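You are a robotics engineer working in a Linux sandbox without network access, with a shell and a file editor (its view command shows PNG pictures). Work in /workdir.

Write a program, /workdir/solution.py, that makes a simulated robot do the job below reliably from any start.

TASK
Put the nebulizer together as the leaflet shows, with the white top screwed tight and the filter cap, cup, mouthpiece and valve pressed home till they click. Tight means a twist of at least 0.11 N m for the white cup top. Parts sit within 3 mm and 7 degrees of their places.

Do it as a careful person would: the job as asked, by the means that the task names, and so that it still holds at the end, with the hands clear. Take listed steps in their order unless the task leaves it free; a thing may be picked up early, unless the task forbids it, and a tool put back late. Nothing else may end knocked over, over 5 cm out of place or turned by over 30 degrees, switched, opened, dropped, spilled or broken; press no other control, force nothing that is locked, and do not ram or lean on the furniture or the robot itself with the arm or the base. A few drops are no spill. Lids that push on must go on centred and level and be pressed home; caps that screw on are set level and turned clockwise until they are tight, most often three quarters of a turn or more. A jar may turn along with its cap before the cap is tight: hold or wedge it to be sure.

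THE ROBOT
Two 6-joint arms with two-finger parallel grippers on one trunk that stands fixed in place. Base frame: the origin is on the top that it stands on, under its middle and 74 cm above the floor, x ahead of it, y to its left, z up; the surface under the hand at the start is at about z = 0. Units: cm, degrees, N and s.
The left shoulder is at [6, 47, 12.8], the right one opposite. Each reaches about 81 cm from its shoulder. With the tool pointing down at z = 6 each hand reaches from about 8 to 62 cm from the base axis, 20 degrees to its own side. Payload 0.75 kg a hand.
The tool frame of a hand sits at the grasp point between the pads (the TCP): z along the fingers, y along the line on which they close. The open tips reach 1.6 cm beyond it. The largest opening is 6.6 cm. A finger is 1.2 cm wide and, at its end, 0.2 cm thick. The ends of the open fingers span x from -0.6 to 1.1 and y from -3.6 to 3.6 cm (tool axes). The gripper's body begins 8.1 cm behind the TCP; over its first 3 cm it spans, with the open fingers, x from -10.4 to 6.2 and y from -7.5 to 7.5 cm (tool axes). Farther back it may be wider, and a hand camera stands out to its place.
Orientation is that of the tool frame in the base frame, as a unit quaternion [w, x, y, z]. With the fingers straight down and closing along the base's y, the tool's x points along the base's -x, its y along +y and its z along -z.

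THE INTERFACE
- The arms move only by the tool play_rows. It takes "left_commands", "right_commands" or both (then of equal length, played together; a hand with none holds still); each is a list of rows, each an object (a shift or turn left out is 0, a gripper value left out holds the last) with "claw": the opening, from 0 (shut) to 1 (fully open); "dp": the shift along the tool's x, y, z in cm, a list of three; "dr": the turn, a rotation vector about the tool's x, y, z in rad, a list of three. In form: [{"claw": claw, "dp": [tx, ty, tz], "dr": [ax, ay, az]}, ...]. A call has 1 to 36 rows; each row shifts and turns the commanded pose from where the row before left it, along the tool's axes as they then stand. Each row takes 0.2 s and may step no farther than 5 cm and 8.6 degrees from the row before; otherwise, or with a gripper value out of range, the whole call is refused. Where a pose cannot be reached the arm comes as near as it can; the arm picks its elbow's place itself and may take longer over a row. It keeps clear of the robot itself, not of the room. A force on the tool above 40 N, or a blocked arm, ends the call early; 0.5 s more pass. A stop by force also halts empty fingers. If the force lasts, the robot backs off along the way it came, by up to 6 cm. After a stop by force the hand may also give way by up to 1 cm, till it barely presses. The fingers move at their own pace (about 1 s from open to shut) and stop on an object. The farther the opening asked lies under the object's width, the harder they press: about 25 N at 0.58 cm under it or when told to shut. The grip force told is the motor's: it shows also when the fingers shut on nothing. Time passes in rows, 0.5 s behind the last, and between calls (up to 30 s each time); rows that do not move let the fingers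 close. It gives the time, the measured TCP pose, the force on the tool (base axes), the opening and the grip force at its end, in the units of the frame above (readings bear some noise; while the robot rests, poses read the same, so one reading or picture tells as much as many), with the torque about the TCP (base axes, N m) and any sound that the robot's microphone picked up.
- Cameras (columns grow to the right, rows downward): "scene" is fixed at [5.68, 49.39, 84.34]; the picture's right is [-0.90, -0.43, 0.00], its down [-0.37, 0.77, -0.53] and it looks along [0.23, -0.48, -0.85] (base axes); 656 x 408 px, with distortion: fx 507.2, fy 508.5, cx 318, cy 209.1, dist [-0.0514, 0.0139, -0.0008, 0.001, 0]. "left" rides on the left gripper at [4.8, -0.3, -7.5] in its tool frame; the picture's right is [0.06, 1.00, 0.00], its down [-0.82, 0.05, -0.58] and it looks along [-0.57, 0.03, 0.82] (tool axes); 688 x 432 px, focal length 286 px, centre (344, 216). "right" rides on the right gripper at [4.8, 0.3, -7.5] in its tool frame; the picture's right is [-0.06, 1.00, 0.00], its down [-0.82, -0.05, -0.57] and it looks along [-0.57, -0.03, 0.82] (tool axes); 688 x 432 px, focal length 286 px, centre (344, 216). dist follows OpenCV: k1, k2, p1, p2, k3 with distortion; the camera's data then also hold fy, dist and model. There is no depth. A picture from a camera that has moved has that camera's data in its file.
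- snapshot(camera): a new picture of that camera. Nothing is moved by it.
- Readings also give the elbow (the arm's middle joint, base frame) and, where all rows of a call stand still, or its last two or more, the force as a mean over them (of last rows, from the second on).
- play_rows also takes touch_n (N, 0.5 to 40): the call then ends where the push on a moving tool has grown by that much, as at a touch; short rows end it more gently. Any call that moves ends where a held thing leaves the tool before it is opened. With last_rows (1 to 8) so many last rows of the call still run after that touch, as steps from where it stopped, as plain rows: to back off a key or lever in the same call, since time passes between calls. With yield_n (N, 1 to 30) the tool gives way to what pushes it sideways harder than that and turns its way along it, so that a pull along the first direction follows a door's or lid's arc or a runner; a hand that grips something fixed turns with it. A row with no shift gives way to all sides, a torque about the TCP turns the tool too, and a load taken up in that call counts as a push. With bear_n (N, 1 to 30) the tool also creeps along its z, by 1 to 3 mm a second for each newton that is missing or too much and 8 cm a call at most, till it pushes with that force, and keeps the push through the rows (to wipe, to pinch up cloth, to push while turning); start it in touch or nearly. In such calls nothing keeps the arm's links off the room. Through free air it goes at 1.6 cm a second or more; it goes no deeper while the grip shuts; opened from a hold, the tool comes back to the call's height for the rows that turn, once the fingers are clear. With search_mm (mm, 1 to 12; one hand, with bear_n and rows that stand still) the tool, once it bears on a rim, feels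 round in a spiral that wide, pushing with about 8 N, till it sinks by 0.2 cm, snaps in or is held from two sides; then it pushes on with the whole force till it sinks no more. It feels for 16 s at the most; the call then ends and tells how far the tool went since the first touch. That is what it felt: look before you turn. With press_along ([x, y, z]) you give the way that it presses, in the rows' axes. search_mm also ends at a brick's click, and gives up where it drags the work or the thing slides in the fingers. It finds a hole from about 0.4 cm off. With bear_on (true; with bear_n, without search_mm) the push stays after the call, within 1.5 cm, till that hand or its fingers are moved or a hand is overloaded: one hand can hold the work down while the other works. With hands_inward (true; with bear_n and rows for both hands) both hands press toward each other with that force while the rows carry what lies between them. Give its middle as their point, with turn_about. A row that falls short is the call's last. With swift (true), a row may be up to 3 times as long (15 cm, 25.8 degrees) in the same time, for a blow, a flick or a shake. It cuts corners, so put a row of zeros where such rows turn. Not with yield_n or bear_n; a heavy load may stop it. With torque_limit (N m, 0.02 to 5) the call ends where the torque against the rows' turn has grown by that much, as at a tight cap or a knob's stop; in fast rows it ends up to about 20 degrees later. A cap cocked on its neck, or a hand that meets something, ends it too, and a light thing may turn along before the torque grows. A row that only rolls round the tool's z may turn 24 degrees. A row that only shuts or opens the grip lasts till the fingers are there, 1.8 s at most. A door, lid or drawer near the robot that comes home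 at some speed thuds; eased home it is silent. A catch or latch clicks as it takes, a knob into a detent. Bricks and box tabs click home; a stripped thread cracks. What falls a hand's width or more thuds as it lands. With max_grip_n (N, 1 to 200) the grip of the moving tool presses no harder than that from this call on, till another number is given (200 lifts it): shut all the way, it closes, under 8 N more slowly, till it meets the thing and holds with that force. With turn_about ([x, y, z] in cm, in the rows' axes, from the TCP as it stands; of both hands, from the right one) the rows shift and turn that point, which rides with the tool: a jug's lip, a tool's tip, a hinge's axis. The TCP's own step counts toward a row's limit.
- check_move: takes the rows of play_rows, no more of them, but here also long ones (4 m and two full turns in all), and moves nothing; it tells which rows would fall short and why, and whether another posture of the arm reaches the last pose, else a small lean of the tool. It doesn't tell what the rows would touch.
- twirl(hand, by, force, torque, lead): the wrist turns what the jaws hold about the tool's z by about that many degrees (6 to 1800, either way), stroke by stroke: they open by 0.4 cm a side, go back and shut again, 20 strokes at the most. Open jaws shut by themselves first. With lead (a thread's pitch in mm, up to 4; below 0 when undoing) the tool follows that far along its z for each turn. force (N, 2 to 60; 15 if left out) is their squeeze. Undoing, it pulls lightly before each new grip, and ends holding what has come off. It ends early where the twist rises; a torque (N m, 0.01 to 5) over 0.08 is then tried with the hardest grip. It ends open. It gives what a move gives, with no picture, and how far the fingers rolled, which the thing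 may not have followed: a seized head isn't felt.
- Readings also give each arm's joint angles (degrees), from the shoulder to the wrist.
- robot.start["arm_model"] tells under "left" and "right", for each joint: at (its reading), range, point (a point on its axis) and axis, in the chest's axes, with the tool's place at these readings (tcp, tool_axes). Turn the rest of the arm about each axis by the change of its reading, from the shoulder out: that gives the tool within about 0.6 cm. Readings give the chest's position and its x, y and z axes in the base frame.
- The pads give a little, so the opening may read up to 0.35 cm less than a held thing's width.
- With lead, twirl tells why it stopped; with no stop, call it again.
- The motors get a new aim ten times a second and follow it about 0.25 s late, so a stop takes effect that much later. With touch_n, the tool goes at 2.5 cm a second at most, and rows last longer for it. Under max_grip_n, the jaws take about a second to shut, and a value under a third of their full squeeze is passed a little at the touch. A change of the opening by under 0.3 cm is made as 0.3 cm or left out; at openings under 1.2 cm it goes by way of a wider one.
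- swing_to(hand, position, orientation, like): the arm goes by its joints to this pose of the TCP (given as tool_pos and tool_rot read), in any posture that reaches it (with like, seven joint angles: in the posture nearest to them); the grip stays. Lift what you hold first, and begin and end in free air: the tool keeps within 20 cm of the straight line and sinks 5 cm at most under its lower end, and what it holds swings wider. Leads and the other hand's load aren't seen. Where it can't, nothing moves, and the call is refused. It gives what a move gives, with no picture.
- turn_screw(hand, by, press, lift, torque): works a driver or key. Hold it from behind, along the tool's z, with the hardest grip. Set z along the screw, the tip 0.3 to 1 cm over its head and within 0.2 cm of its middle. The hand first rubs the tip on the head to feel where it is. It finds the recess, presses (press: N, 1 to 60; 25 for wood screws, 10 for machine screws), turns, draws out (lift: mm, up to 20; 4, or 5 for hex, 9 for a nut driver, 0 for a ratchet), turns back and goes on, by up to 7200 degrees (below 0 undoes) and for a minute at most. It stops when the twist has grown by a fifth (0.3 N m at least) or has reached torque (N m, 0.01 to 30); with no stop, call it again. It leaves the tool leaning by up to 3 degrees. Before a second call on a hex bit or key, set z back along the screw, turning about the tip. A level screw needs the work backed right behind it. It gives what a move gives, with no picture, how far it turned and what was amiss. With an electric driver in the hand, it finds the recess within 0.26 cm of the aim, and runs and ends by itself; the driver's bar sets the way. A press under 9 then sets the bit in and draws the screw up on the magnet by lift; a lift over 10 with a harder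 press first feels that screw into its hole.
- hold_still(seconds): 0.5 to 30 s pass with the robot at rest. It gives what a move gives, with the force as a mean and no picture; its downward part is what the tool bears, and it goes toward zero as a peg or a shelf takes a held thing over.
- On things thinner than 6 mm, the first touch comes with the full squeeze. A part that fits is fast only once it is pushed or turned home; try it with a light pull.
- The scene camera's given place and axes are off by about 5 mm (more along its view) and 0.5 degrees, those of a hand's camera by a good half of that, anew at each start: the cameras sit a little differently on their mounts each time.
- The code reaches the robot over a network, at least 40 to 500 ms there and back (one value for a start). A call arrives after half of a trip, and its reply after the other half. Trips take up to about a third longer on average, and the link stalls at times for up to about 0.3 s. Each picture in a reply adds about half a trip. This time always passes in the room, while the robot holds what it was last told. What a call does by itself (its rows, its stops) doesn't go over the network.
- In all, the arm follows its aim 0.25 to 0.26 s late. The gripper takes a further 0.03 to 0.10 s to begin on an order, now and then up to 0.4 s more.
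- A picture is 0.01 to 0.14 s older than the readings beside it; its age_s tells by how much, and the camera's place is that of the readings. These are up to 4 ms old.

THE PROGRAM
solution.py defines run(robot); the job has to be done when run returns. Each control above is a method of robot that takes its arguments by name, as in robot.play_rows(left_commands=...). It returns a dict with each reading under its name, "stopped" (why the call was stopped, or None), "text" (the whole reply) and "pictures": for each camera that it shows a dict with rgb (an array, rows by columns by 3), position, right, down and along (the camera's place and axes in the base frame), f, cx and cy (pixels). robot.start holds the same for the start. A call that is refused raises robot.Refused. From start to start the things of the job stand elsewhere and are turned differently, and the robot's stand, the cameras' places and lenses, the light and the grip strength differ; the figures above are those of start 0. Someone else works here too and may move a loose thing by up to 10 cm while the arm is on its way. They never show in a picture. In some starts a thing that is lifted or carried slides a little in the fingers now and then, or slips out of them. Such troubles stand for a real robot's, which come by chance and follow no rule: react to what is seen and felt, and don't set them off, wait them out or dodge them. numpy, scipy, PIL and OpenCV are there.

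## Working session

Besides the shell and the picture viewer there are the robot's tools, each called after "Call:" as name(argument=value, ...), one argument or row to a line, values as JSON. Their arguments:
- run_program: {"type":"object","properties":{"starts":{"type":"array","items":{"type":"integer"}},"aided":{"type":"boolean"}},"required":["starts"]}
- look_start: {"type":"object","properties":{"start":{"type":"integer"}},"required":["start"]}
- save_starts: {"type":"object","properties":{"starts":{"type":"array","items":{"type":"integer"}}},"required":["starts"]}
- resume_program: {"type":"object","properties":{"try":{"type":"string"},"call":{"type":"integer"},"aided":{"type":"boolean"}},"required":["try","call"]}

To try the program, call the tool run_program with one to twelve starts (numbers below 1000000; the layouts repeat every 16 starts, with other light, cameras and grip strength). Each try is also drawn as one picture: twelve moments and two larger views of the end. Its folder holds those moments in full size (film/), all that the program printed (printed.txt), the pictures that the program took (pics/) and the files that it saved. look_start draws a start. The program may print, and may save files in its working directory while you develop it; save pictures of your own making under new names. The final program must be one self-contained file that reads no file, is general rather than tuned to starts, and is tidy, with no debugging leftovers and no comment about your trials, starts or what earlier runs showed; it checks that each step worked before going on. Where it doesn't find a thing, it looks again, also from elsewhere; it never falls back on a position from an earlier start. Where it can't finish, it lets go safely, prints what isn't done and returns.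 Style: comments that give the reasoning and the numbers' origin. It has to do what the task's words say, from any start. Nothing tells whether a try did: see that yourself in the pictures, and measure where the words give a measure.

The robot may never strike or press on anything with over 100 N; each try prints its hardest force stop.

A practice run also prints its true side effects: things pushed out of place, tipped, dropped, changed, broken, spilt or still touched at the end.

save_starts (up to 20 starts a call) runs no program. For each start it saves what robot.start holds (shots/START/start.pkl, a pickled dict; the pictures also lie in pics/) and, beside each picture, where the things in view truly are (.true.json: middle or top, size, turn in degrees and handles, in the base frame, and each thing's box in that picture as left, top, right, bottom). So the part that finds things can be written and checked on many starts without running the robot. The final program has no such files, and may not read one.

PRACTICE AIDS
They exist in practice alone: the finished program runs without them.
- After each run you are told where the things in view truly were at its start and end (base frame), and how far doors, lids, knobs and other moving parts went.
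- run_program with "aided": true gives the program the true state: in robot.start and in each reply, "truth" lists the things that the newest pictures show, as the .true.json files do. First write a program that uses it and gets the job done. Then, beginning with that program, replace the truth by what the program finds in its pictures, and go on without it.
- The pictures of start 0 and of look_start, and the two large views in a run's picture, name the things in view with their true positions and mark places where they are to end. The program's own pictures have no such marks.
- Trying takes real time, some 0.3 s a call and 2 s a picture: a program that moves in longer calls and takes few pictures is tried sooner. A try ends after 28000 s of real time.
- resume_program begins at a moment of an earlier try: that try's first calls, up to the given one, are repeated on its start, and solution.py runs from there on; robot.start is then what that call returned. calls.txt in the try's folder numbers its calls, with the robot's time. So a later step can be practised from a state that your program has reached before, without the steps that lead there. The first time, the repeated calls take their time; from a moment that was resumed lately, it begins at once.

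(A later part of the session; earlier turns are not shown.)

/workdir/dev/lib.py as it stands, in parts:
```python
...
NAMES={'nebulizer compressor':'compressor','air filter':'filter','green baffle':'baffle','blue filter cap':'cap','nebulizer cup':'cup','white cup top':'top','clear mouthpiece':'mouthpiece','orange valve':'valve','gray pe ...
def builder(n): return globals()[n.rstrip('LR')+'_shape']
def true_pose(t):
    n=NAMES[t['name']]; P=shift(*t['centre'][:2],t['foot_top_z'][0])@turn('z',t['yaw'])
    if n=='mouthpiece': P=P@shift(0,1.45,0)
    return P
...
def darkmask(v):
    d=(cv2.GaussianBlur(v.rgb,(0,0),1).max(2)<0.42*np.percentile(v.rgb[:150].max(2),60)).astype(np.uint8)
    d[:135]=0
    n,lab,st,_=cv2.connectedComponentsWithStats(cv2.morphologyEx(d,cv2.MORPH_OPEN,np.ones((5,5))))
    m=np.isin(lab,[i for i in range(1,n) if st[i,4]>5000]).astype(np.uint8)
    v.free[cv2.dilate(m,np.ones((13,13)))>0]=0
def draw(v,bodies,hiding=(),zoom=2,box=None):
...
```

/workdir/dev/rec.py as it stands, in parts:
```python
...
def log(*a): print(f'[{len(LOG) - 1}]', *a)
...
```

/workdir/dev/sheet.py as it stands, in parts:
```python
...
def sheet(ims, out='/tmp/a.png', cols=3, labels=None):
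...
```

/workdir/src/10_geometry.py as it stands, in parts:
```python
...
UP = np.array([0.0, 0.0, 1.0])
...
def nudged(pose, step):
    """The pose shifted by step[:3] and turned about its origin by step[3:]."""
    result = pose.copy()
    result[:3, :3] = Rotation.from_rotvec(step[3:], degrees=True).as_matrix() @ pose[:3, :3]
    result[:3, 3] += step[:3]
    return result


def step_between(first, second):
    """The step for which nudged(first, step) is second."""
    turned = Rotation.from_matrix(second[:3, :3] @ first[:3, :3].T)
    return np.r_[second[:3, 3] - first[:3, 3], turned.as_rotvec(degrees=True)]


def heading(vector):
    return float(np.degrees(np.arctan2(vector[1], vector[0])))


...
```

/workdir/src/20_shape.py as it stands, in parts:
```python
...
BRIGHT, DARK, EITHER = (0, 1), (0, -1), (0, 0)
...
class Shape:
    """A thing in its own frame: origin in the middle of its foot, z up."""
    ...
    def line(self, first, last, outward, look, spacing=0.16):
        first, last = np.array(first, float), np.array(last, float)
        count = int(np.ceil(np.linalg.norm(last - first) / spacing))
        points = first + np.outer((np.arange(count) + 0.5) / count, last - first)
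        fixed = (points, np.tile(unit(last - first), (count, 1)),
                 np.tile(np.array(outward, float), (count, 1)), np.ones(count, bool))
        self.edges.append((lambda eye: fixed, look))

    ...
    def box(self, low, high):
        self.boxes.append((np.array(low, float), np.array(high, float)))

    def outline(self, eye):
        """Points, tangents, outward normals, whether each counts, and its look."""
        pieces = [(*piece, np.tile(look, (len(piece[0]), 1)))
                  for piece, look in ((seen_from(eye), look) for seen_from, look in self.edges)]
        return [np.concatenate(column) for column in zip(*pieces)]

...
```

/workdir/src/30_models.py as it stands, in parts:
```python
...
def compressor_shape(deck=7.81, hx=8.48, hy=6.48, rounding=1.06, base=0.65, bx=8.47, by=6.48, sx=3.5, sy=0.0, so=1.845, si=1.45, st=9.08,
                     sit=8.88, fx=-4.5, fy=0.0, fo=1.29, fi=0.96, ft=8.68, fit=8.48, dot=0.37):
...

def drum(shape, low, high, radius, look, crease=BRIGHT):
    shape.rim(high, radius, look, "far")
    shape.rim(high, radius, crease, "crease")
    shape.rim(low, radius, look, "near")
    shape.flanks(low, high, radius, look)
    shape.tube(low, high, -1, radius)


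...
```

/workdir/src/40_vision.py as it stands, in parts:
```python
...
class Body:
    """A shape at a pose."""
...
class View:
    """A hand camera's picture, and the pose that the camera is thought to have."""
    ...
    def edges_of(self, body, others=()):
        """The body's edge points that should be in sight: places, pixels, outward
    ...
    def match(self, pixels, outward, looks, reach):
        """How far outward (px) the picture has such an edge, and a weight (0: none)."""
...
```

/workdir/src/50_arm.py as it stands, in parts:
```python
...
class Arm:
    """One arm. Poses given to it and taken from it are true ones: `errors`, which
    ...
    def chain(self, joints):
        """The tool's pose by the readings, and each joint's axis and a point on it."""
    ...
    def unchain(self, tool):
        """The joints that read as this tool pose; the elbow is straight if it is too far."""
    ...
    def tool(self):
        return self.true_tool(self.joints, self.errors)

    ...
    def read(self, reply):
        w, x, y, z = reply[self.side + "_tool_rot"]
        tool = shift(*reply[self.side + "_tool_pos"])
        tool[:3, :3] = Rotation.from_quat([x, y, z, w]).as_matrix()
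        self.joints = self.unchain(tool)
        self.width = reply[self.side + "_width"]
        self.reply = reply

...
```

```bash
cd /workdir && grep -v '^     #' runs/005_start13/printed.txt | cut -c1-170; grep "stopped': '" runs/005_start13/printed.txt | cut -c1-700
```

```text
[2] above [16.12 21.85  5.19] [ 0.09 -0.9  -0.55 -0.68  0.27  0.67] None [0.19, 0.16, 0.06] 6.9
[3]   miss [ 0.08  0.05 -0.09  0.19 -0.13 -0.2 ]
[4]   miss [-0.09  0.12 -0.04  0.29  0.22  0.06]
[5]   miss [-0.01  0.02 -0.04 -0.    0.   -0.04]
[6]   miss [ 0.15 -0.05  0.14 -0.19 -0.28 -0.04]
[7]   miss [-0.05  0.03 -0.08  0.03  0.25 -0.1 ]
[8]   miss [-0.03  0.04 -0.07  0.06  0.09  0.21]
[9]   miss [ 0.11 -0.08  0.19 -0.35 -0.32  0.37]
[10]   miss [-0.09 -0.02 -0.05  0.    0.   -0.04]
[11]   miss [-0.06  0.06 -0.05  0.03  0.25 -0.2 ]
[12]   miss [ 0.1  -0.07  0.06 -0.22 -0.13 -0.04]
[13]   miss [-0.04  0.02 -0.07  0.25 -0.03  0.47]
[14]   miss [-0.03 -0.01 -0.02  0.16  0.03 -0.61]
[15] (0, 0, -0.4) [16.04 21.82  3.4 ] [ 0.14  0.25 -0.5  -0.11  0.35 -0.4 ] [1.75, -6.99, 0.93] [0.28, 0.04, -0.02] 23.5
[16] (0, 0, -0.4) [16.06 21.76  3.26] [ 0.17 -0.42 -0.36 -0.16  0.21 -0.33] [0.69, -4.03, 3.98] [0.29, 0.08, -0.03] 25.1
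[17] (0, 0, -0.4) [16.1  21.71  3.01] [ 0.16 -0.7  -0.41 -0.21  0.29 -0.31] [0.39, -2.07, 5.5] [0.24, 0.05, -0.05] 26.8
[18] (0, 0, -0.4) [16.1  21.68  2.67] [ 0.18 -0.77 -0.5  -0.21  0.44 -0.28] [0.12, -2.11, 5.72] [0.28, 0.07, -0.03] 28.4
[19] (0, 0, -0.4) [16.14 21.7   2.24] [ 0.09 -0.74 -0.45 -0.21  0.37 -0.38] [-0.27, -2.28, 5.68] [0.26, 0.05, 0.0] 30.0
[20] (0, 0, -0.4) [16.18 21.62  1.82] [ 0.07 -0.58 -0.61 -0.21  0.37 -0.39] [0.3, -2.43, 5.57] [0.28, 0.04, -0.03] 31.6
[21] (0, 0, -0.4) [16.16 21.65  1.54] [ 0.09 -0.85 -0.6  -0.22  0.63 -0.37] [0.49, -1.44, 10.62] [0.35, 0.09, -0.02] 33.2
[22] (0, 0, -0.4) [16.17 21.66  1.53] [ 0.03 -1.61 -0.71 -0.17  1.33 -0.45] [-2.23, 4.86, 27.61] [0.47, 0.1, -0.05] 34.8
[23] (0, 0, -0.4) [16.1  21.62  1.55] [-0.1  -2.31 -0.97  0.44  2.3  -0.93] [-3.42, 8.03, 41.65] [0.19, 0.07, 0.01] 36.0
[24] [ 0.11 -0.28  0.  ] [16.1  21.62  1.55] [ 0.16 -2.71 -0.43 -0.09  2.25 -0.22] [-4.26, 8.84, 3.35] [-0.14, 0.06, 0.06] 37.6
[25] [ 0.11 -0.28  0.  ] [16.27 21.33  1.57] [ 0.07 -2.81 -0.32 -0.13  1.98 -0.44] [-3.06, 8.99, 0.4] [-0.11, 0.0, 0.05] 39.3
[26] [-0.11  0.28 -0.  ] [16.26 21.33  1.58] [ 0.09 -2.37 -0.93 -0.13  2.16 -0.42] [-0.05, 0.19, 0.81] [0.09, 0.05, 0.02] 40.9
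[27] [-0.11  0.28 -0.  ] [16.23 21.39  1.56] [ 0.13 -1.91 -1.51 -0.18  2.44 -0.35] [3.07, -8.33, 3.07] [0.26, 0.15, 0.03] 42.5
[28] [-0.11  0.28 -0.  ] [16.18 21.5   1.57] [ 0.14 -1.88 -1.59 -0.18  2.08 -0.33] [4.44, -12.04, 1.59] [0.17, 0.13, 0.04] 44.0
[29] [-0.11  0.28 -0.  ] [16.06 21.78  1.57] [ 0.16 -1.91 -1.59 -0.18  2.1  -0.31] [4.46, -12.12, 1.2] [0.13, 0.1, 0.03] 45.7
[30] [ 0.11 -0.28  0.  ] [16.07 21.79  1.57] [ 0.13 -2.38 -0.97 -0.18  1.95 -0.34] [0.41, -0.01, 0.77] [-0.25, -0.01, -0.01] 47.3
[31] [ 0.11 -0.28  0.  ] [16.06 21.83  1.57] [ 0.14 -2.82 -0.38 -0.23  1.96 -0.3 ] [-2.84, 7.91, -0.54] [-0.28, -0.07, 0.01] 49.0
[32] [0.74 0.3  0.  ] [16.72 22.1   1.58] [ 0.32 -2.85 -0.37 -0.18  1.97 -0.06] [-4.62, 8.47, -0.54] [-0.27, -0.09, 0.03] 50.6
[33] [0.74 0.3  0.  ] [17.52 22.4   1.62] [ 0.18 -2.88 -0.43 -0.12  2.07 -0.33] [-4.45, 7.41, -0.29] [-0.2, -0.12, -0.03] 52.3
[34] [-0.74 -0.3  -0.  ] [17.01 22.14  1.62] [-0.29 -2.78 -0.56 -0.15  2.1  -0.69] [-2.18, 7.1, -0.82] [-0.2, -0.08, -0.03] 54.0
[35] [-0.74 -0.3  -0.  ] [16.23 21.81  1.62] [-0.18 -2.77 -0.58 -0.21  2.11 -0.54] [-1.63, 6.23, 1.62] [0.1, 0.1, 0.02] 55.6
[36] [-0.74 -0.3  -0.  ] [15.46 21.51  1.61] [-0.11 -2.76 -0.55 -0.27  2.08 -0.43] [-0.75, 5.61, -0.38] [-0.17, 0.01, 0.02] 57.2
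[37] [-0.74 -0.3  -0.  ] [14.75 21.24  1.57] [-0.19 -2.72 -0.49 -0.32  1.99 -0.47] [-1.0, 6.93, -0.53] [-0.17, -0.02, 0.02] 58.8
[38] [0.74 0.3  0.  ] [15.31 21.44  1.6 ] [ 0.24 -2.72 -0.58 -0.29  2.07 -0.06] [-3.08, 5.77, 0.03] [-0.17, -0.05, 0.02] 60.4
[39] [0.74 0.3  0.  ] [16.14 21.78  1.59] [ 0.02 -2.73 -0.55 -0.22  2.04 -0.42] [-3.71, 6.58, -0.17] [-0.19, -0.11, -0.02] 62.0
[40] up [15.85 22.11 21.2 ] [ 0.02 -0.2  -1.17 -0.03  1.51 -0.54] None [-0.21, -0.18, 0.04] 64.6
[41] above [18.17 -0.23  5.24] [-0.18 -0.57 -1.21 -0.29  1.19 -0.15] None [0.27, 0.0, -0.04] 68.9
[42]   miss [-0.07 -0.06  0.02 -0.02  0.07 -0.03]
[43]   miss [ 0.03 -0.03  0.04  0.03 -0.1  -0.07]
[44]   miss [ 0.04  0.06 -0.09 -0.13  0.1   0.38]
[45]   miss [-0.09  0.18 -0.26  0.64  0.16 -0.03]
[46]   miss [ 0.    0.01 -0.15  0.27 -0.02 -0.17]
[47]   miss [ 0.07 -0.12  0.03 -0.57 -0.28 -0.12]
[48]   miss [ 0.09 -0.08  0.47 -0.24 -0.03 -0.02]
[49]   miss [-0.02 -0.03  0.07 -0.24 -0.03 -0.02]
[50]   miss [ 0.02  0.22 -0.22  0.67  0.13  0.39]
[51]   miss [-0.08 -0.06  0.05  0.05  0.16 -0.05]
[52]   miss [-0.   -0.21  0.12 -0.59 -0.13 -0.16]
[53]   miss [ 0.04 -0.01 -0.03 -0.01 -0.03  0.17]
[54] (0, 0, -0.4) [18.06 -0.02  3.46] [ 0.09 -0.63 -0.39 -0.37  0.1   0.51] [1.08, -3.27, 4.68] [0.24, 0.11, 0.03] 85.4
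[55] (0, 0, -0.4) [18.09 -0.04  3.12] [ 0.05 -0.68 -0.46 -0.29  0.22  0.4 ] [0.17, -3.21, 5.04] [0.27, 0.02, -0.03] 87.0
[56] (0, 0, -0.4) [18.07  0.04  2.72] [ 0.11 -0.82 -0.19 -1.06  0.01  1.33] [0.48, -3.1, 5.12] [0.27, 0.03, -0.03] 88.7
[57] (0, 0, -0.4) [18.06  0.1   2.33] [ 0.07 -0.92 -0.1  -0.63  0.1   0.91] [0.18, -3.03, 4.85] [0.24, 0.02, -0.03] 90.3
[58] (0, 0, -0.4) [18.09  0.02  2.03] [ 0.06 -0.96 -0.19 -0.69  0.07  1.05] [-0.69, -0.06, 8.89] [0.43, 0.04, 0.01] 91.9
[59] (0, 0, -0.4) [18.11  0.03  2.03] [ 0.04 -1.56 -0.1  -0.81  0.3   1.07] [-2.41, 7.06, 18.68] [0.65, 0.05, -0.04] 93.5
[60] (0, 0, -0.4) [18.13 -0.05  2.02] [ 0.01 -2.04 -0.02 -0.47  0.21  0.75] [-3.12, 9.61, 19.3] [0.58, 0.11, -0.05] 95.2
[61] (0, 0, -0.4) [18.17 -0.17  2.04] [-0.03 -2.5  -0.18  0.08  0.48  0.11] [-4.28, 14.08, 23.16] [0.67, 0.08, -0.03] 96.8
[62] (0, 0, -0.4) [18.21 -0.25  2.02] [ 0.02 -2.98 -0.09 -1.23  0.35  1.6 ] [-4.44, 14.68, 26.51] [0.69, 0.14, 0.0] 98.4
[63] (0, 0, -0.4) [18.25 -0.36  2.03] [ 0.02 -3.45 -0.13 -1.61  0.42  1.98] [-5.23, 18.05, 30.25] [0.77, 0.15, -0.03] 100.0
[64] [ 0.07 -0.29  0.  ] [18.2  -0.37  2.04] [ 0.1  -3.84  0.53 -1.99  0.24  2.16] [-7.42, 25.22, 30.28] [0.07, 0.09, 0.06] 101.3
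[65] [ 0.07 -0.29  0.  ] [18.2  -0.42  2.11] [ 0.13 -4.24  1.01 -2.14  0.32  2.33] [-2.62, 9.05, -0.29] [-0.26, -0.09, -0.01] 103.1
[66] [-0.07  0.29 -0.  ] [18.14 -0.46  2.14] [ 0.1  -3.89  0.36 -0.18  0.39  0.44] [0.17, -2.46, 1.19] [0.27, 0.01, -0.06] 104.6
[67] [-0.07  0.29 -0.  ] [18.14 -0.39  2.04] [-0.   -3.46 -0.1   1.34  0.37 -1.27] [0.82, -7.71, 3.2] [0.32, 0.06, -0.01] 106.3
[68] [-0.07  0.29 -0.  ] [18.08 -0.21  2.04] [ 0.09 -3.37 -0.1  -0.02 -0.1   0.13] [2.75, -13.95, -0.03] [0.17, 0.01, -0.06] 107.9
[69] [-0.07  0.29 -0.  ] [18.    0.02  2.03] [ 0.12 -3.3  -0.24 -0.2  -0.03  0.34] [2.7, -13.66, -0.36] [0.18, 0.02, -0.03] 109.5
[70] [ 0.07 -0.29  0.  ] [18.    0.02  2.03] [ 0.08 -3.68  0.41  0.58 -0.22 -0.45] [1.34, -4.25, -0.2] [-0.28, -0.05, 0.04] 111.1
[71] [ 0.07 -0.29  0.  ] [18.    0.03  2.03] [ 0.02 -4.05  0.95  1.73 -0.1  -1.8 ] [-1.07, 6.79, -0.37] [-0.26, -0.04, 0.01] 112.7
[72] [0.78 0.2  0.  ] [18.65  0.26  2.03] [ 0.25 -4.14  1.05 -0.05 -0.05  0.32] [-3.59, 6.69, -0.04] [-0.18, -0.1, -0.03] 114.3
[73] [0.78 0.2  0.  ] [19.5   0.51  2.05] [ 0.12 -4.2   1.11  0.62 -0.02 -0.25] [-4.51, 8.71, 0.63] [-0.24, -0.13, -0.03] 116.0
[74] [-0.78 -0.2  -0.  ] [19.23  0.44  2.02] [-0.54 -4.13  1.    1.19  0.14 -1.2 ] [-0.01, 7.51, 3.11] [0.23, 0.06, 0.01] 117.7
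[75] [-0.78 -0.2  -0.  ] [18.38  0.15  2.04] [-0.38 -4.08  0.83  0.35  0.26 -0.37] [0.68, 6.08, 2.35] [0.18, 0.05, 0.01] 119.3
[76] [-0.78 -0.2  -0.  ] [17.54 -0.08  2.07] [-0.28 -4.1   0.8   0.08  0.31 -0.21] [0.65, 5.85, 1.22] [0.11, 0.02, 0.04] 120.8
[77] [-0.78 -0.2  -0.  ] [16.75 -0.28  2.06] [-0.23 -4.11  0.94 -0.93  0.02  0.89] [-0.02, 6.2, 0.93] [0.0, 0.05, -0.02] 122.5
[78] [0.78 0.2  0.  ] [17.22 -0.16  2.05] [ 0.11 -4.08  0.84  0.    0.2   0.25] [-2.04, 5.69, 0.56] [0.01, -0.02, -0.02] 124.0
[79] [0.78 0.2  0.  ] [17.94  0.04  2.07] [ 0.21 -4.13  0.93 -0.75  0.08  1.09] [-2.49, 6.27, 0.63] [-0.05, -0.06, -0.04] 125.8
Traceback (most recent call last):
  File "solution.py", line 835, in run
    try: main(Rec(robot))
         ~~~~^^^^^^^^^^^^
  File "solution.py", line 862, in main
    a.follow(a.path_through([hand_at((x,y,20),az,p)]),free=False); show('up')
             ~~~~~~~~~~~~~~^^^^^^^^^^^^^^^^^^^^^^^^^^
  File "solution.py", line 648, in path_through
    raise Trouble(f"the {self.side} arm cannot reach there")
<run_path>.Trouble: the left arm cannot reach there

     # 23 play_rows ["left joints allow a turn about the tool's z of: [170.0, -170.0]", 'stops so far: 1, the hardest at 48 N', 'stopped in row 3 (left hand): the force on the tool passed its limit at 48 N (the readings are from after the stop); the commanded pose is now the measured one'] {'stopped': 'stopped in row 3 (left hand): the force on the tool passed its limit at 48 N (the readings are from after the stop); the commanded pose is now the measured one', 'clock': 36.0, "left joints allow a turn about the tool's z of": [170.0, -170.0], 'stops so far': '1, the hardest at 48 N', 'stopped in row 3 (left hand)': 'the force on the tool passed its limit at 48 N (the readings are from after t
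     # 64 play_rows ["left joints allow a turn about the tool's z of: [180.0, -180.0]", 'stops so far: 2, the hardest at 48 N', 'stopped in row 3 (left hand): the force on the tool passed its limit at 40 N (the readings are from after the stop); the commanded pose is now the measured one'] {'stopped': 'stopped in row 3 (left hand): the force on the tool passed its limit at 40 N (the readings are from after the stop); the commanded pose is now the measured one', 'clock': 101.3, "left joints allow a turn about the tool's z of": [180.0, -180.0], 'stops so far': '2, the hardest at 48 N', 'stopped in row 3 (left hand)': 'the force on the tool passed its limit at 40 N (the readings are from after 
```

```bash
cd /workdir && cat > dev/k2.py <<'E'
from lib import *
class Fake:
    def __init__(s,start): s.start=start
L=pickle.load(open(f'runs/005_start13/log.pkl','rb')); rb=Fake(L[0][2]); side='left'
a=Arm(rb,side); C=a.chain(a.joints)[0]
for i,(n,kw,r,tag) in enumerate(L):
    if n=='play_rows':
        for row in kw[side+'_commands']: C=C@nudged(np.eye(4),np.r_[row.get('dp',[0,0,0]),np.degrees(row.get('dr',[0,0,0]))])
        a.read(r); tool,ax,pts=a.chain(a.joints)
        F=np.array(r.get(side+'_mean force') or r[side+'_force'])
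        tau=np.cross(ax,tool[:3,3]-pts)@F/100
        print(i,a.joints-a.unchain(C),tau,ax@r[side+'_torque'],step_between(C,tool), r['left_joint angles'])
        if r['stopped']: C=tool
E
python3 dev/k2.py | sed -n '1,34p;42,66p'
```

```text
1 [-0.02 -0.    0.01  0.09  0.07 -0.  ] [0.03 0.16 0.34 0.01 0.2  0.  ] [ 0.05 -0.26 -0.26  0.12 -0.26 -0.05] [-0.03  0.01  0.   -0.    0.11  0.  ] [51.6, 16.7, 0.0, 64.1, 0.0, 100.2, 51.6]
2 [ 0.13 -0.97 -0.54 -0.57  0.36  0.64] [ 0.17 -1.54 -2.03  0.09 -0.43 -0.  ] [-0.06  0.24  0.24  0.1   0.24  0.06] [ 0.23 -0.31  0.68 -0.9  -0.84  0.17] [68.3, -5.6, 0.0, 132.6, -0.5, 52.5, 0.3]
3 [ 0.24 -0.77 -0.47 -0.7   0.25  0.44] [ 0.34 -1.04 -0.95  0.2  -0.03 -0.  ] [ 0.03  0.06  0.06 -0.07  0.06 -0.03] [ 0.2  -0.28  0.55 -0.69 -0.88 -0.23] [67.6, -5.0, 0.0, 132.7, -0.3, 52.4, -0.7]
4 [ 0.07  0.66 -0.15 -0.53  0.05  0.05] [ 0.11  0.97 -0.86  0.06 -1.1  -0.  ] [ 0.03 -0.13 -0.13 -0.09 -0.13 -0.03] [ 0.1   0.05 -0.25  0.68 -0.17 -0.34] [67.6, -5.1, 0.0, 132.7, 0.1, 52.9, -0.6]
5 [ 0.17  0.67  0.27 -0.25  0.41  0.02] [ 0.03  1.73  1.84  0.02  0.2  -0.  ] [-0.02  0.24  0.24  0.05  0.24  0.02] [-0.17  0.38 -0.44  1.33  0.33 -0.31] [67.6, -5.2, 0.0, 132.7, 0.0, 52.5, -0.6]
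6 [ 0.16  0.49 -0.47 -0.49 -0.05  0.41] [ 0.19  0.13 -2.68  0.11 -1.78 -0.  ] [ 0.08 -0.22 -0.22 -0.05 -0.22 -0.08] [ 0.16 -0.22 -0.03  0.12 -0.37 -0.04] [67.4, -5.5, 0.0, 132.7, -0.2, 52.5, -0.8]
7 [-0.12 -0.82 -0.37 -0.47  0.15 -0.03] [-0.36 -0.81 -0.61 -0.21  0.06 -0.  ] [ 0.02 -0.18 -0.18  0.   -0.18 -0.02] [ 0.29 -0.22  0.53 -0.82 -0.74 -0.2 ] [67.5, -5.2, 0.0, 132.9, 0.2, 52.5, -1.0]
8 [-0.12  0.27  0.31 -0.13 -0.16 -0.13] [-0.02  1.36  0.61 -0.01 -0.38  0.  ] [-0.02 -0.23 -0.23  0.06 -0.23  0.02] [ 0.01  0.21 -0.26  0.43  0.06 -0.1 ] [67.6, -5.2, 0.0, 132.9, 0.0, 52.5, -0.4]
9 [-0.16 -1.12 -0.38 -0.37  0.32  0.32] [-0.25 -1.59 -2.14 -0.15 -0.5  -0.  ] [-0.01  0.28  0.28  0.02  0.28  0.01] [ 0.29 -0.23  0.68 -0.98 -0.71  0.24] [67.7, -4.3, 0.0, 133.6, -0.2, 50.3, 0.1]
10 [ 0.04 -1.01 -0.3  -0.63 -0.09  0.78] [ 0.05 -1.06 -1.06  0.03 -0.09 -0.  ] [ 0.03 -0.23 -0.23 -0.09 -0.23 -0.03] [ 0.29 -0.31  0.59 -1.1  -0.97  0.34] [67.9, -4.0, 0.0, 133.8, 0.1, 50.2, -0.5]
11 [ 0.11 -0.56  0.4  -0.34 -0.26  0.27] [0.22 0.85 2.44 0.12 1.08 0.  ] [ 0.01 -0.13 -0.13 -0.06 -0.13 -0.01] [ 0.    0.11  0.1  -0.29 -0.4  -0.06] [67.7, -4.0, 0.0, 133.9, 0.2, 50.3, -0.9]
12 [-0.2  -1.07 -0.3  -0.15  0.12 -0.16] [-0.44 -1.66 -1.92 -0.24 -0.33 -0.  ] [-0.02  0.26  0.26  0.06  0.26  0.02] [ 0.25 -0.27  0.62 -1.11 -0.57 -0.06] [68.0, -3.4, 0.0, 134.0, 0.1, 49.1, -0.4]
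13 [-0.02 -0.88 -0.31 -0.61 -0.27  0.6 ] [-0.12 -0.83 -0.85 -0.07 -0.1  -0.  ] [-0.02 -0.22 -0.22  0.04 -0.22  0.02] [ 0.33 -0.37  0.53 -1.19 -0.97  0.22] [68.3, -3.1, 0.0, 134.1, -0.1, 49.3, 0.6]
14 [ 0.25  0.64 -0.4  -0.63  0.34  0.38] [ 0.39 -0.09 -3.21  0.22 -1.97  0.  ] [ 0.03  0.16  0.16 -0.08  0.16 -0.03] [ 0.06 -0.03 -0.14  0.72 -0.23 -0.29] [68.2, -3.2, 0.0, 134.1, 0.1, 49.2, -0.6]
15 [ 0.2   0.05 -0.51 -0.56  0.31  0.28] [ 0.26 -0.92 -3.05  0.14 -1.43 -0.  ] [ 0.02  0.27  0.27 -0.06  0.27 -0.02] [ 0.14 -0.2   0.18  0.02 -0.44 -0.29] [68.2, -3.2, 0.0, 134.2, 0.1, 48.4, -0.7]
16 [ 0.23 -0.62 -0.37 -0.61  0.17  0.35] [ 0.23 -1.46 -2.5   0.12 -0.82 -0.  ] [ 0.03  0.3   0.3  -0.04  0.3  -0.03] [ 0.16 -0.26  0.44 -0.59 -0.72 -0.29] [68.2, -3.2, 0.0, 134.6, 0.1, 47.4, -0.7]
17 [ 0.21 -0.9  -0.42 -0.67  0.25  0.37] [ 0.11 -1.7  -2.08  0.06 -0.44  0.  ] [ 0.05  0.24  0.24 -0.07  0.24 -0.05] [ 0.2  -0.31  0.59 -0.81 -0.85 -0.29] [68.2, -2.9, 0.0, 134.9, 0.1, 46.5, -0.7]
18 [ 0.23 -0.96 -0.5  -0.68  0.4   0.41] [ 0.18 -1.76 -2.1   0.09 -0.43  0.  ] [ 0.03  0.29  0.29 -0.05  0.29 -0.03] [ 0.2  -0.34  0.65 -0.81 -0.85 -0.29] [68.2, -2.3, 0.0, 135.1, 0.1, 45.8, -0.7]
19 [ 0.13 -0.94 -0.46 -0.69  0.33  0.32] [ 0.3  -1.76 -2.08  0.15 -0.43 -0.  ] [ 0.    0.26  0.26 -0.04  0.26 -0.  ] [ 0.25 -0.32  0.62 -0.81 -0.85 -0.29] [68.1, -1.6, 0.0, 135.4, 0.1, 44.8, -0.8]
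20 [ 0.1  -0.78 -0.61 -0.7   0.32  0.32] [ 0.17 -1.78 -2.19  0.09 -0.5   0.  ] [ 0.03  0.27  0.27 -0.07  0.27 -0.03] [ 0.29 -0.4   0.6  -0.81 -0.85 -0.29] [68.1, -0.9, 0.0, 135.6, 0.1, 43.9, -0.8]
21 [ 0.12 -1.05 -0.61 -0.71  0.59  0.34] [ 0.02 -3.07 -2.92  0.01 -0.36 -0.  ] [ 0.02  0.36  0.36 -0.05  0.36 -0.02] [ 0.27 -0.37  0.72 -0.81 -0.85 -0.29] [68.1, -0.5, 0.0, 135.8, 0.1, 43.2, -0.8]
22 [ 0.06 -1.8  -0.72 -0.67  1.29  0.27] [ 0.07 -6.93 -3.77  0.04  0.91 -0.  ] [ 0.05  0.47  0.47 -0.09  0.47 -0.05] [ 0.28 -0.37  1.11 -0.97 -0.88 -0.29] [68.1, -0.5, 0.0, 135.8, 0.1, 43.1, -0.8]
23 [-0.08 -2.5  -0.98 -0.08  2.26 -0.2 ] [  0.06 -10.39  -5.41   0.06   1.5   -0.  ] [-0.01  0.2   0.2   0.    0.2   0.01] [ 0.22 -0.41  1.53 -1.13 -0.49 -0.19] [68.0, -0.5, 0.0, 135.9, 0.6, 43.1, -1.2]
24 [ 0.25 -0.42  0.54 -0.52 -0.03  0.7 ] [ 0.19  0.19  3.32  0.09  1.94 -0.  ] [-0.06 -0.11 -0.11  0.12 -0.11  0.06] [-0.11  0.28 -0.01  0.22 -0.29  0.07] [68.2, -0.5, 0.0, 135.9, 0.2, 43.1, -0.7]
25 [ 0.16 -0.53  0.65 -0.56 -0.29  0.47] [-0.14  0.96  3.83 -0.07  1.89  0.  ] [-0.05 -0.1  -0.1   0.06 -0.1   0.05] [-0.05  0.27  0.01 -0.   -0.41 -0.09] [68.2, -0.1, 0.0, 135.3, 0.0, 43.1, -0.7]
26 [ 0.19 -0.08  0.04 -0.56 -0.12  0.5 ] [-0.01 -0.2  -0.1  -0.    0.03 -0.  ] [-0.02  0.1   0.1   0.02  0.1   0.02] [ 0.05 -0.01  0.02 -0.   -0.41 -0.09] [68.2, -0.2, 0.0, 135.3, 0.0, 43.1, -0.7]
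27 [ 0.23  0.4  -0.54 -0.61  0.14  0.58] [ 0.07 -1.84 -4.33  0.03 -1.79  0.  ] [-0.03  0.3   0.3   0.05  0.3   0.03] [ 0.13 -0.23  0.01  0.16 -0.38 -0.09] [68.2, -0.2, 0.0, 135.4, 0.0, 43.1, -0.6]
28 [ 0.25  0.44 -0.62 -0.62 -0.24  0.61] [ 0.09 -1.88 -5.64  0.05 -2.57  0.  ] [-0.04  0.21  0.21  0.07  0.21  0.04] [ 0.19 -0.4   0.03 -0.23 -0.54 -0.09] [68.2, -0.5, 0.0, 135.9, 0.0, 42.7, -0.6]
29 [ 0.28  0.43 -0.61 -0.62 -0.24  0.63] [ 0.09 -1.78 -5.6   0.05 -2.59  0.  ] [-0.03  0.16  0.16  0.05  0.16  0.03] [ 0.18 -0.4   0.03 -0.23 -0.54 -0.09] [68.3, -1.0, 0.0, 136.5, 0.0, 42.6, -0.6]
30 [ 0.24 -0.05  0.01 -0.62 -0.37  0.59] [-0.1  -0.23 -0.23 -0.05 -0.04  0.  ] [ 0.01 -0.24 -0.24  0.05 -0.24 -0.01] [ 0.08 -0.11  0.03 -0.23 -0.54 -0.09] [68.2, -1.0, 0.0, 136.5, 0.0, 42.6, -0.6]
31 [ 0.24 -0.51  0.59 -0.66 -0.34  0.63] [-0.08  1.09  3.59 -0.04  1.68 -0.  ] [-0.01 -0.29 -0.29  0.03 -0.29  0.01] [-0.04  0.21  0.02 -0.07 -0.51 -0.09] [68.2, -1.0, 0.0, 136.5, 0.0, 42.7, -0.6]
32 [ 0.41 -0.56  0.62 -0.66 -0.33  0.89] [ 0.24  1.23  4.09  0.12  1.92 -0.  ] [-0.03 -0.28 -0.28  0.04 -0.28  0.03] [-0.13  0.19  0.03 -0.07 -0.51  0.01] [66.7, -1.0, 0.0, 136.4, 0.0, 42.7, -2.1]
33 [ 0.28 -0.62  0.57 -0.64 -0.24  0.64] [ 0.24  1.04  3.61  0.12  1.72 -0.  ] [ 0.03 -0.23 -0.23 -0.04 -0.23 -0.03] [-0.07  0.2   0.08 -0.07 -0.51 -0.09] [64.9, -1.0, 0.0, 136.4, 0.0, 42.8, -4.0]
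34 [-0.2  -0.5   0.43 -0.63 -0.21  0.26] [-0.24  1.05  3.22 -0.12  1.48  0.  ] [ 0.03 -0.22 -0.22 -0.02 -0.22 -0.03] [ 0.16  0.23  0.07 -0.07 -0.51  0.01] [66.1, -1.0, 0.0, 136.3, 0.0, 42.9, -2.7]
42 [ 0.31  0.22 -0.45 -1.47  0.43  1.17] [ 0.6  -2.41 -3.13  0.08 -1.25  0.  ] [ 0.05  0.26  0.26 -0.08  0.26 -0.08] [-0.09 -0.15 -0.    0.32 -0.39 -0.28] [75.4, 15.5, 0.0, 113.2, 0.6, 16.3, -0.9]
43 [ 0.28  0.58 -0.54 -1.34  0.52  0.97] [ 0.7  -1.4  -2.63  0.09 -1.13  0.  ] [ 0.06  0.2   0.2  -0.07  0.2  -0.07] [-0.09 -0.13 -0.27  0.68 -0.31 -0.34] [75.2, 15.5, 0.0, 113.2, 0.7, 16.3, -1.2]
44 [ 0.17  0.67 -0.28 -1.95  0.15  1.83] [-0.59 -0.76 -2.66 -0.06 -1.22  0.  ] [-0.02  0.29  0.29  0.08  0.29  0.07] [ 0.04 -0.03 -0.43  0.65 -0.3   0.09] [75.2, 15.5, 0.0, 113.5, 0.4, 16.0, -0.4]
45 [ 0.34  1.48 -0.15 -1.95  0.14  1.83] [ 0.33  1.45 -0.9   0.04 -0.61  0.  ] [-0.02 -0.08 -0.08  0.   -0.08  0.01] [-0.13  0.12 -1.19  1.56 -0.08 -0.05] [75.2, 15.5, 0.0, 113.5, 0.8, 16.8, -1.2]
46 [ 0.31  1.67  0.23 -1.9   0.71  1.56] [0.19 2.96 2.15 0.02 0.71 0.  ] [0.   0.29 0.29 0.03 0.29 0.02] [-0.23  0.51 -1.71  2.68  0.14 -0.23] [75.2, 15.5, 0.0, 113.5, 1.2, 16.3, -1.8]
47 [ 0.08  1.67 -0.19 -1.6  -0.14  1.01] [-0.48  0.3  -3.43 -0.05 -1.71  0.  ] [0.   0.27 0.27 0.01 0.27 0.01] [ 0.06  0.08 -1.28  1.47 -0.29 -0.25] [75.2, 15.4, 0.0, 113.6, 0.9, 15.5, -1.4]
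48 [-0.08 -0.24 -0.52 -1.33  0.55  0.7 ] [-0.22 -2.62 -2.88 -0.02 -1.11  0.  ] [0.01 0.27 0.27 0.04 0.27 0.03] [ 0.22 -0.15  0.4  -0.05 -0.64 -0.23] [75.2, 16.0, 0.0, 113.7, 1.3, 15.1, -1.7]
49 [-0.04 -0.24 -0.36 -1.34  0.2   0.74] [-0.27 -2.63 -2.88 -0.02 -1.12  0.  ] [ 0.04  0.26  0.26 -0.05  0.26 -0.05] [ 0.19 -0.16  0.38 -0.24 -0.66 -0.24] [75.3, 16.4, 0.0, 114.1, 1.0, 14.3, -1.3]
50 [ 0.19 -0.14  0.29 -2.41  0.27  2.1 ] [ 0.08  0.94  4.24  0.01  1.95 -0.  ] [ 0.   -0.25 -0.25  0.04 -0.25  0.03] [-0.01  0.25 -0.11  0.58 -0.51 -0.04] [75.3, 16.6, 0.0, 114.1, -0.2, 15.1, 0.1]
51 [ 0.04 -0.15 -0.41 -2.27  0.92  2.1 ] [-0.42 -1.67 -0.28 -0.04  0.03  0.  ] [-0.07  0.3   0.3   0.05  0.3   0.06] [ 0.14  0.02  0.18  0.48 -0.37  0.16] [75.7, 17.2, 0.0, 114.1, 0.7, 13.9, -0.6]
52 [ 0.24 -0.05 -0.54 -1.62  0.3   1.24] [ 0.95 -2.42 -2.89  0.09 -1.14 -0.  ] [ 0.03  0.27  0.27 -0.04  0.27 -0.04] [-0.02 -0.27  0.3  -0.15 -0.54 -0.32] [75.7, 17.2, 0.0, 114.1, 0.5, 13.1, -0.6]
53 [ 0.25  0.49 -0.54 -2.14 -0.13  1.89] [ 0.21 -0.9  -2.1   0.02 -0.91  0.  ] [-0.02 -0.23 -0.23  0.06 -0.23  0.05] [ 0.04 -0.3  -0.06 -0.05 -0.55 -0.12] [75.7, 17.2, 0.0, 114.2, -0.4, 13.7, 0.5]
54 [ 0.23 -0.03 -0.61 -2.21  0.27  2.03] [-0.11 -2.59 -2.83 -0.01 -1.1   0.  ] [-0.03  0.26  0.26  0.06  0.26  0.05] [ 0.06 -0.31  0.33 -0.23 -0.55 -0.04] [75.7, 17.2, 0.0, 114.3, -0.5, 13.4, 0.6]
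55 [ 0.18 -0.08 -0.68 -2.21  0.4   2.  ] [ 0.31 -2.75 -2.85  0.03 -1.1  -0.  ] [ 0.03  0.27  0.27 -0.06  0.27 -0.05] [ 0.09 -0.32  0.39 -0.23 -0.55 -0.04] [75.6, 17.7, 0.0, 114.4, -0.7, 12.7, 0.8]
56 [ 0.24 -0.22 -0.41 -3.07  0.19  3.03] [ 0.15 -2.8  -2.86  0.01 -1.1  -0.  ] [ 0.03  0.27  0.27 -0.05  0.27 -0.05] [ 0.08 -0.24  0.39 -0.3  -0.59  0.13] [75.6, 18.2, 0.0, 114.7, -0.9, 12.0, 1.0]
57 [ 0.19 -0.32 -0.32 -2.75  0.28  2.71] [ 0.28 -2.66 -2.71  0.02 -1.05  0.  ] [ 0.03  0.24  0.24 -0.05  0.24 -0.05] [ 0.07 -0.17  0.4  -0.24 -0.5   0.11] [75.6, 18.6, 0.0, 115.0, -0.8, 11.3, 1.1]
58 [ 0.18 -0.37 -0.41 -2.94  0.24  2.97] [ 0.33 -4.3  -2.9   0.02 -1.01 -0.  ] [-0.01  0.43  0.43 -0.04  0.43 -0.03] [ 0.1  -0.25  0.5  -0.42 -0.5   0.19] [75.6, 19.0, 0.0, 115.1, -0.9, 10.5, 1.1]
59 [ 0.15 -0.96 -0.31 -3.19  0.48  3.12] [ 0.28 -8.26 -3.41  0.02 -0.97  0.  ] [ 0.04  0.64  0.64 -0.11  0.64 -0.1 ] [ 0.12 -0.23  0.9  -0.66 -0.64  0.14] [75.6, 19.0, 0.0, 115.3, -0.9, 10.1, 1.2]
60 [ 0.12 -1.46 -0.24 -3.01  0.38  2.96] [ 0.3  -8.29 -2.65  0.02 -0.65 -0.  ] [ 0.05  0.59  0.59 -0.06  0.59 -0.06] [ 0.15 -0.31  1.29 -1.17 -0.7   0.15] [75.6, 19.1, 0.0, 115.5, -0.8, 9.4, 1.1]
61 [ 0.07 -1.91 -0.39 -2.64  0.66  2.51] [ 0.3  -9.7  -2.23  0.02 -0.39  0.  ] [ 0.03  0.67  0.67 -0.09  0.67 -0.08] [ 0.19 -0.43  1.71 -1.5  -0.77  0.07] [75.6, 19.2, 0.0, 115.5, -1.0, 8.8, 1.2]
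62 [ 0.12 -2.39 -0.3  -4.16  0.53  4.2 ] [  0.31 -11.28  -3.13   0.01  -0.74  -0.  ] [ 0.    0.7   0.7  -0.03  0.7  -0.02] [ 0.23 -0.5   2.09 -1.99 -0.94  0.27] [75.6, 19.3, 0.0, 115.6, -1.1, 8.2, 1.4]
63 [ 0.11 -2.87 -0.33 -4.79  0.59  4.83] [  0.27 -12.77  -3.11   0.01  -0.7    0.  ] [ 0.03  0.78  0.78 -0.05  0.78 -0.06] [ 0.27 -0.61  2.5  -2.41 -1.07  0.3 ] [75.6, 19.4, 0.0, 115.6, -1.5, 7.6, 1.9]
64 [ 0.19 -3.26  0.33 -5.03  0.41  4.86] [  0.44 -11.98  -0.35   0.02   0.5   -0.  ] [-0.06  0.09  0.09  0.09  0.09  0.09] [ 0.15 -0.33  2.5  -2.29 -1.21  0.09] [75.7, 19.4, 0.0, 115.6, -1.9, 7.6, 2.0]
65 [ 0.03 -0.4   0.47 -0.25  0.09  0.26] [0.14 1.15 3.58 0.02 1.53 0.  ] [ 0.01 -0.27 -0.27 -0.02 -0.27 -0.02] [-0.08  0.24  0.05  0.15  0.02  0.01] [75.7, 19.4, 0.0, 115.4, -1.8, 8.1, 1.9]
66 [-0.   -0.04 -0.17  1.81  0.16 -1.72] [ 0.22 -0.84 -1.3   0.01 -0.53  0.  ] [ 0.06  0.26  0.26 -0.08  0.26 -0.08] [-0.06 -0.09  0.1  -0.11  0.22 -0.08] [75.7, 19.4, 0.0, 115.4, -0.1, 7.9, 0.3]
```

```bash
cd /workdir && python3 - <<'E'
s=open('src/30_models.py').read()
s=s.replace('''def drum(''','''def leaflet_shape(half=21.0, foot=-9.65, ridge=-0.1, high=26.4, low=0.05):
    shape = Shape()
    shape.line((-half, foot, low), (half, foot, low), -UP, BRIGHT, 0.6)
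    for side in (-1, 1):
        shape.line((side * half, foot, low), (side * half, ridge, high), (side, 0, 0), BRIGHT, 0.6)
    for z in range(2, 27, 4):
        depth = 9.65 * (1 - z / 27)
        shape.box((-20.7, 0.3 - depth, 0), (20.7, depth, z))
    return shape


def drum(''')
open('src/30_models.py','w').write(s)
s=open('dev/lib.py').read()
s=s.replace("NAMES={","NAMES={'nebulizer leaflet':'leaflet',")
s+='''
def truth_of(st):
    import json
    T={}
    for f in glob.glob(f'/workdir/shots/{st}/pics/*.true.json'):
        d=json.load(open(f)); d=d if isinstance(d,list) else d.get('things',d)
        for t in d:
            if t['name'] in NAMES: T[NAMES[t['name']]]=true_pose(t)
    return T
def load(run):
    L=pickle.load(open(f'/workdir/runs/{run}/log.pkl','rb'))
    for i,(n,kw,r,tag) in enumerate(L):
        for c,p in r.get('pictures',{}).items():
            if 'rgb' not in p:
                im=cv2.imread(f'/workdir/runs/{run}/pics/{i:03d}_{c}.png')
                if im is not None: p['rgb']=im[:,:,::-1].copy()
    return L
'''
open('dev/lib.py','w').write(s)
E
cat > /tmp/l.py <<'E'
import sys; sys.path.insert(0,'/workdir/dev')
from lib import *
for st in range(16):
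    T=truth_of(st); print(st,T['leaflet'][:2,3],round(heading(T['leaflet'][:,0])),sorted(set(NAMES.values())-set(T)))
P,_,_=pickle.load(open('dev/poses2.pkl','rb')); ims=[]
for st in (3,4,8,11):
    L=load(f'004_start{st}'); T=truth_of(st); k=0
    for side in ('left','right'):
      for i in [i for i,(n,kw,r,tag) in enumerate(L) if n=='snapshot' and kw['camera']==side and (st,i) in P][:2]:
        v=View(L[i][2]['pictures'][side],P[st,i]); darkmask(v); ims.append(cv2.resize(draw(v,[Body(builder(n)(),T[n]) for n in ('leaflet','compressor')],zoom=1),None,fx=.75,fy=.75,interpolation=cv2.INTER_AREA))
sheet(ims,cols=4)
E
python3 /tmp/l.py
```

```text
0 [60.1 11.2] -82 []
1 [57.9 17.6] -94 []
2 [60.7 -9.9] -92 []
3 [58.4  9.2] -94 []
4 [53.9 -0.5] -94 []
5 [ 52.1 -11.9] -95 []
6 [ 54.9 -10.8] -89 []
7 [56.7 -8.6] -92 []
8 [62.2  4.3] -87 []
9 [61.1 17.7] -95 []
10 [55.3 -5.2] -93 []
11 [53.2 -3.7] -89 []
12 [60.2  5.1] -89 []
13 [60.9  0.6] -93 []
14 [60.9 12.8] -89 []
15 [61.2 -8.2] -86 []
```

View /tmp/a.png

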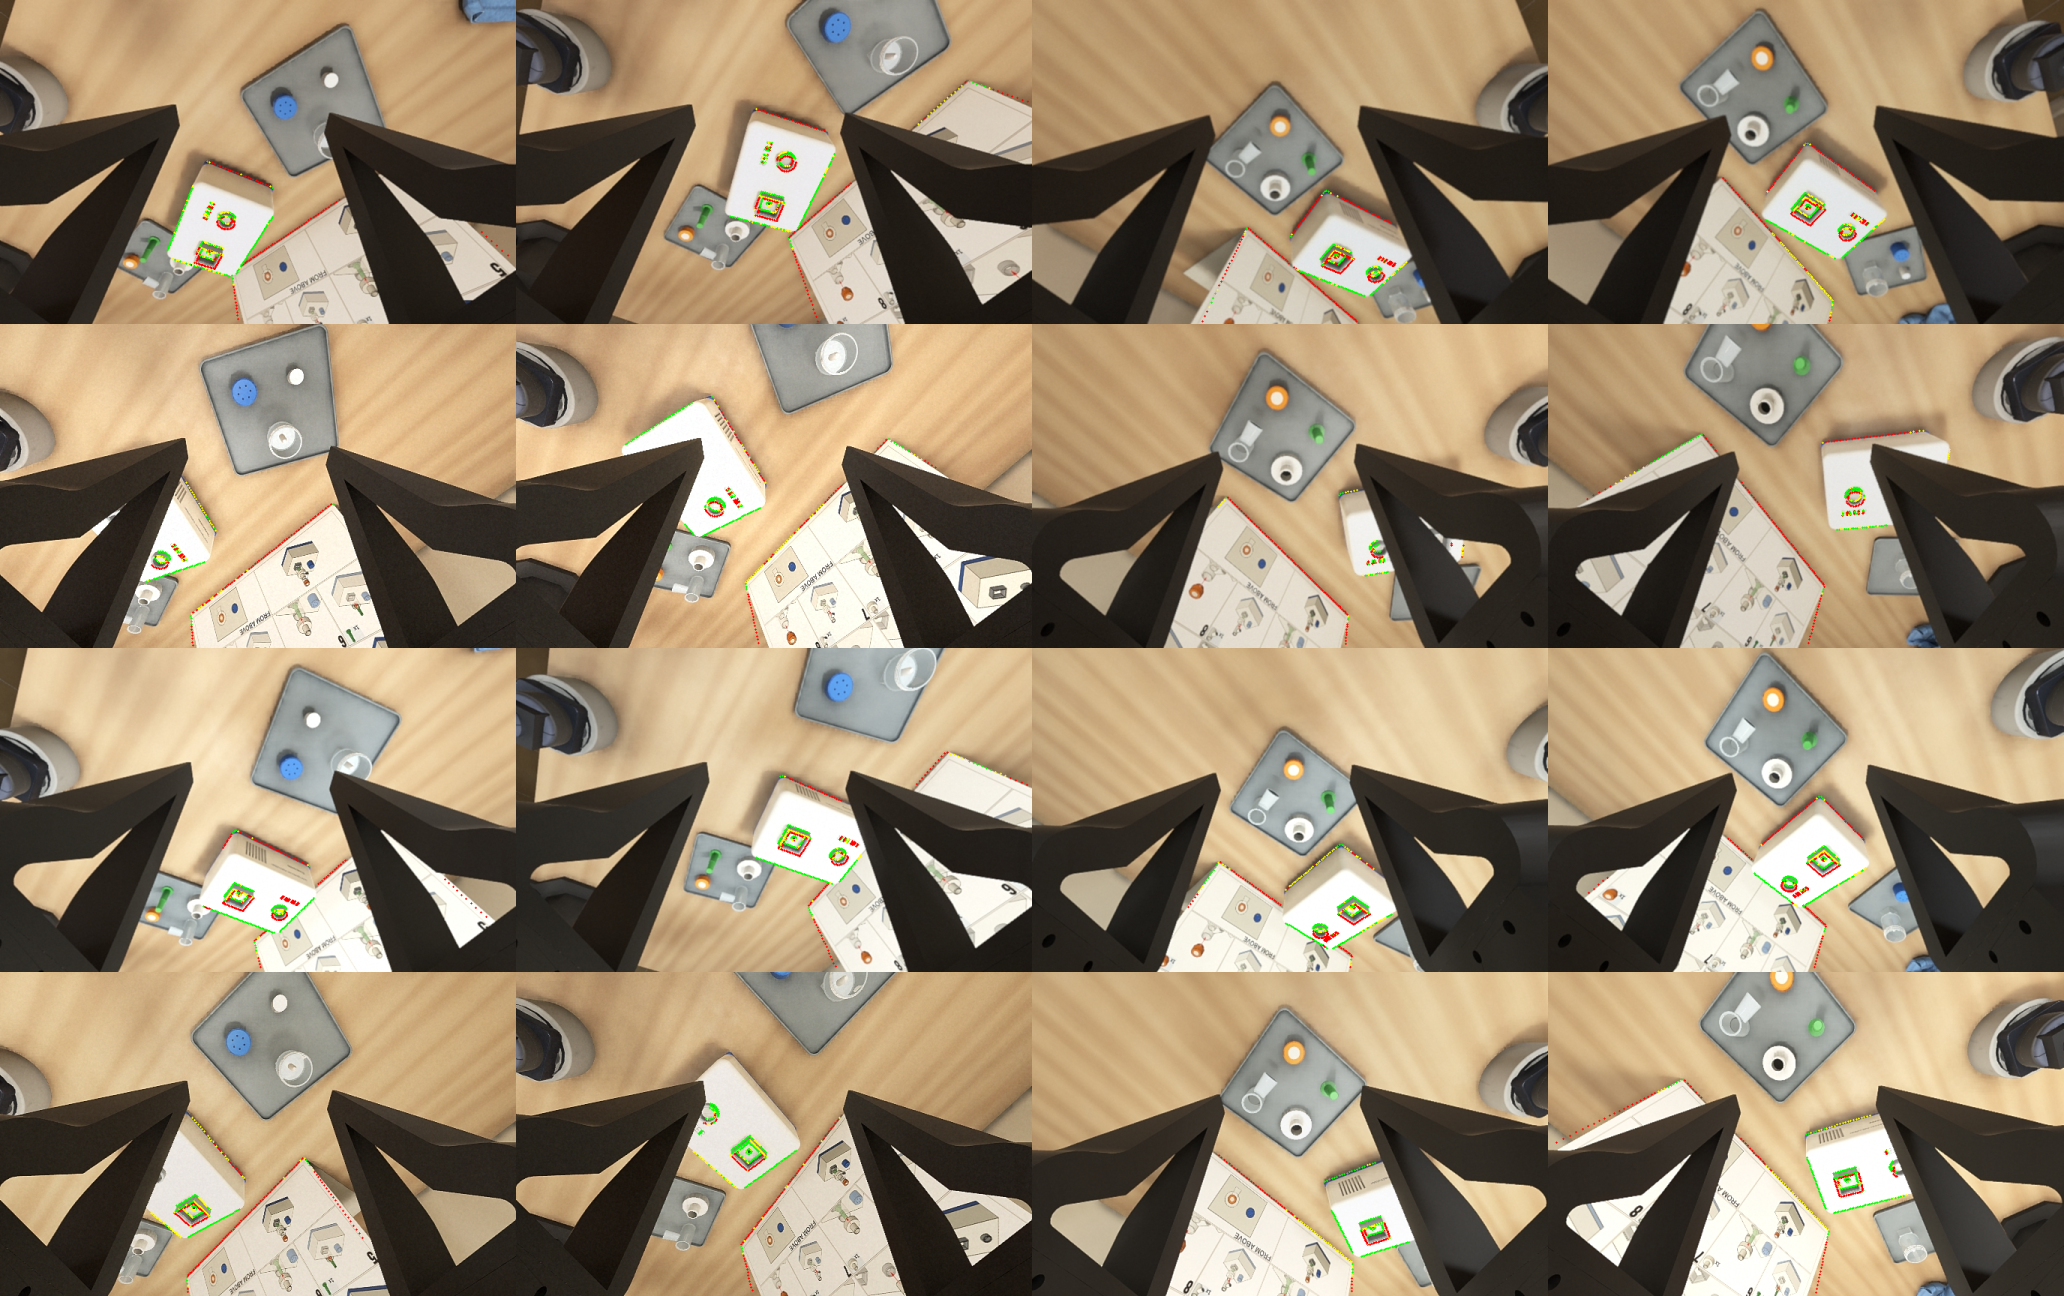

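```bash
cd /workdir && cat > dev/f8.py <<'E'
from lib import *
from scipy.optimize import least_squares
P,_,_=pickle.load(open('dev/poses2.pkl','rb')); V=[]
for st in (3,4,8,11):
    L=load(f'004_start{st}'); T=truth_of(st)
    for i in [i for i,(n,kw,r,tag) in enumerate(L) if n=='snapshot' and (st,i) in P][::2]:
        v=View(L[i][2]['pictures'][L[i][1]['camera']],P[st,i]); darkmask(v); V.append((v,T['leaflet'],Body(compressor_shape(),T['compressor'])))
x=np.array([21,-9.65,-.1,26.4,.05])
for reach in (12,8,5,3):
    J=[];D=[];W=[]
    for v,T,c in V:
        b=Body(leaflet_shape(*x),T); b.shape.boxes=[]; p,px,out,g,lk=v.edges_of(b,[c]); d,w=v.match(px,out,lk,reach); idx=v.index
        e=np.zeros(3); P0=b.shape.outline(e)[0]
        J.append(np.transpose([np.sum(g*((leaflet_shape(*(x-1e-6*o)).outline(e)[0]-P0)[idx]@T[:3,:3].T),1)/-1e-6 for o in np.eye(5)])); D.append(d); W.append(w/(1+(d/(reach/3))**2))
    J,D,W=map(np.concatenate,(J,D,W)); x+=np.linalg.solve((J.T*W)@J+np.diag([1,1,1,1e6,1]),(J.T*W)@D); print(x,np.mean((W>0)&(abs(D)<1.2)))
E
python3 dev/f8.py
```

```text
[20.98 -9.59  3.47 26.4   0.41] 0.09021852237252861
[21.03 -9.63  5.17 26.4   0.47] 0.547517877500259
[21.04 -9.62  5.27 26.4   0.46] 0.8243396032480214
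[21.04 -9.62  5.29 26.4   0.45] 0.8333504677701244
```

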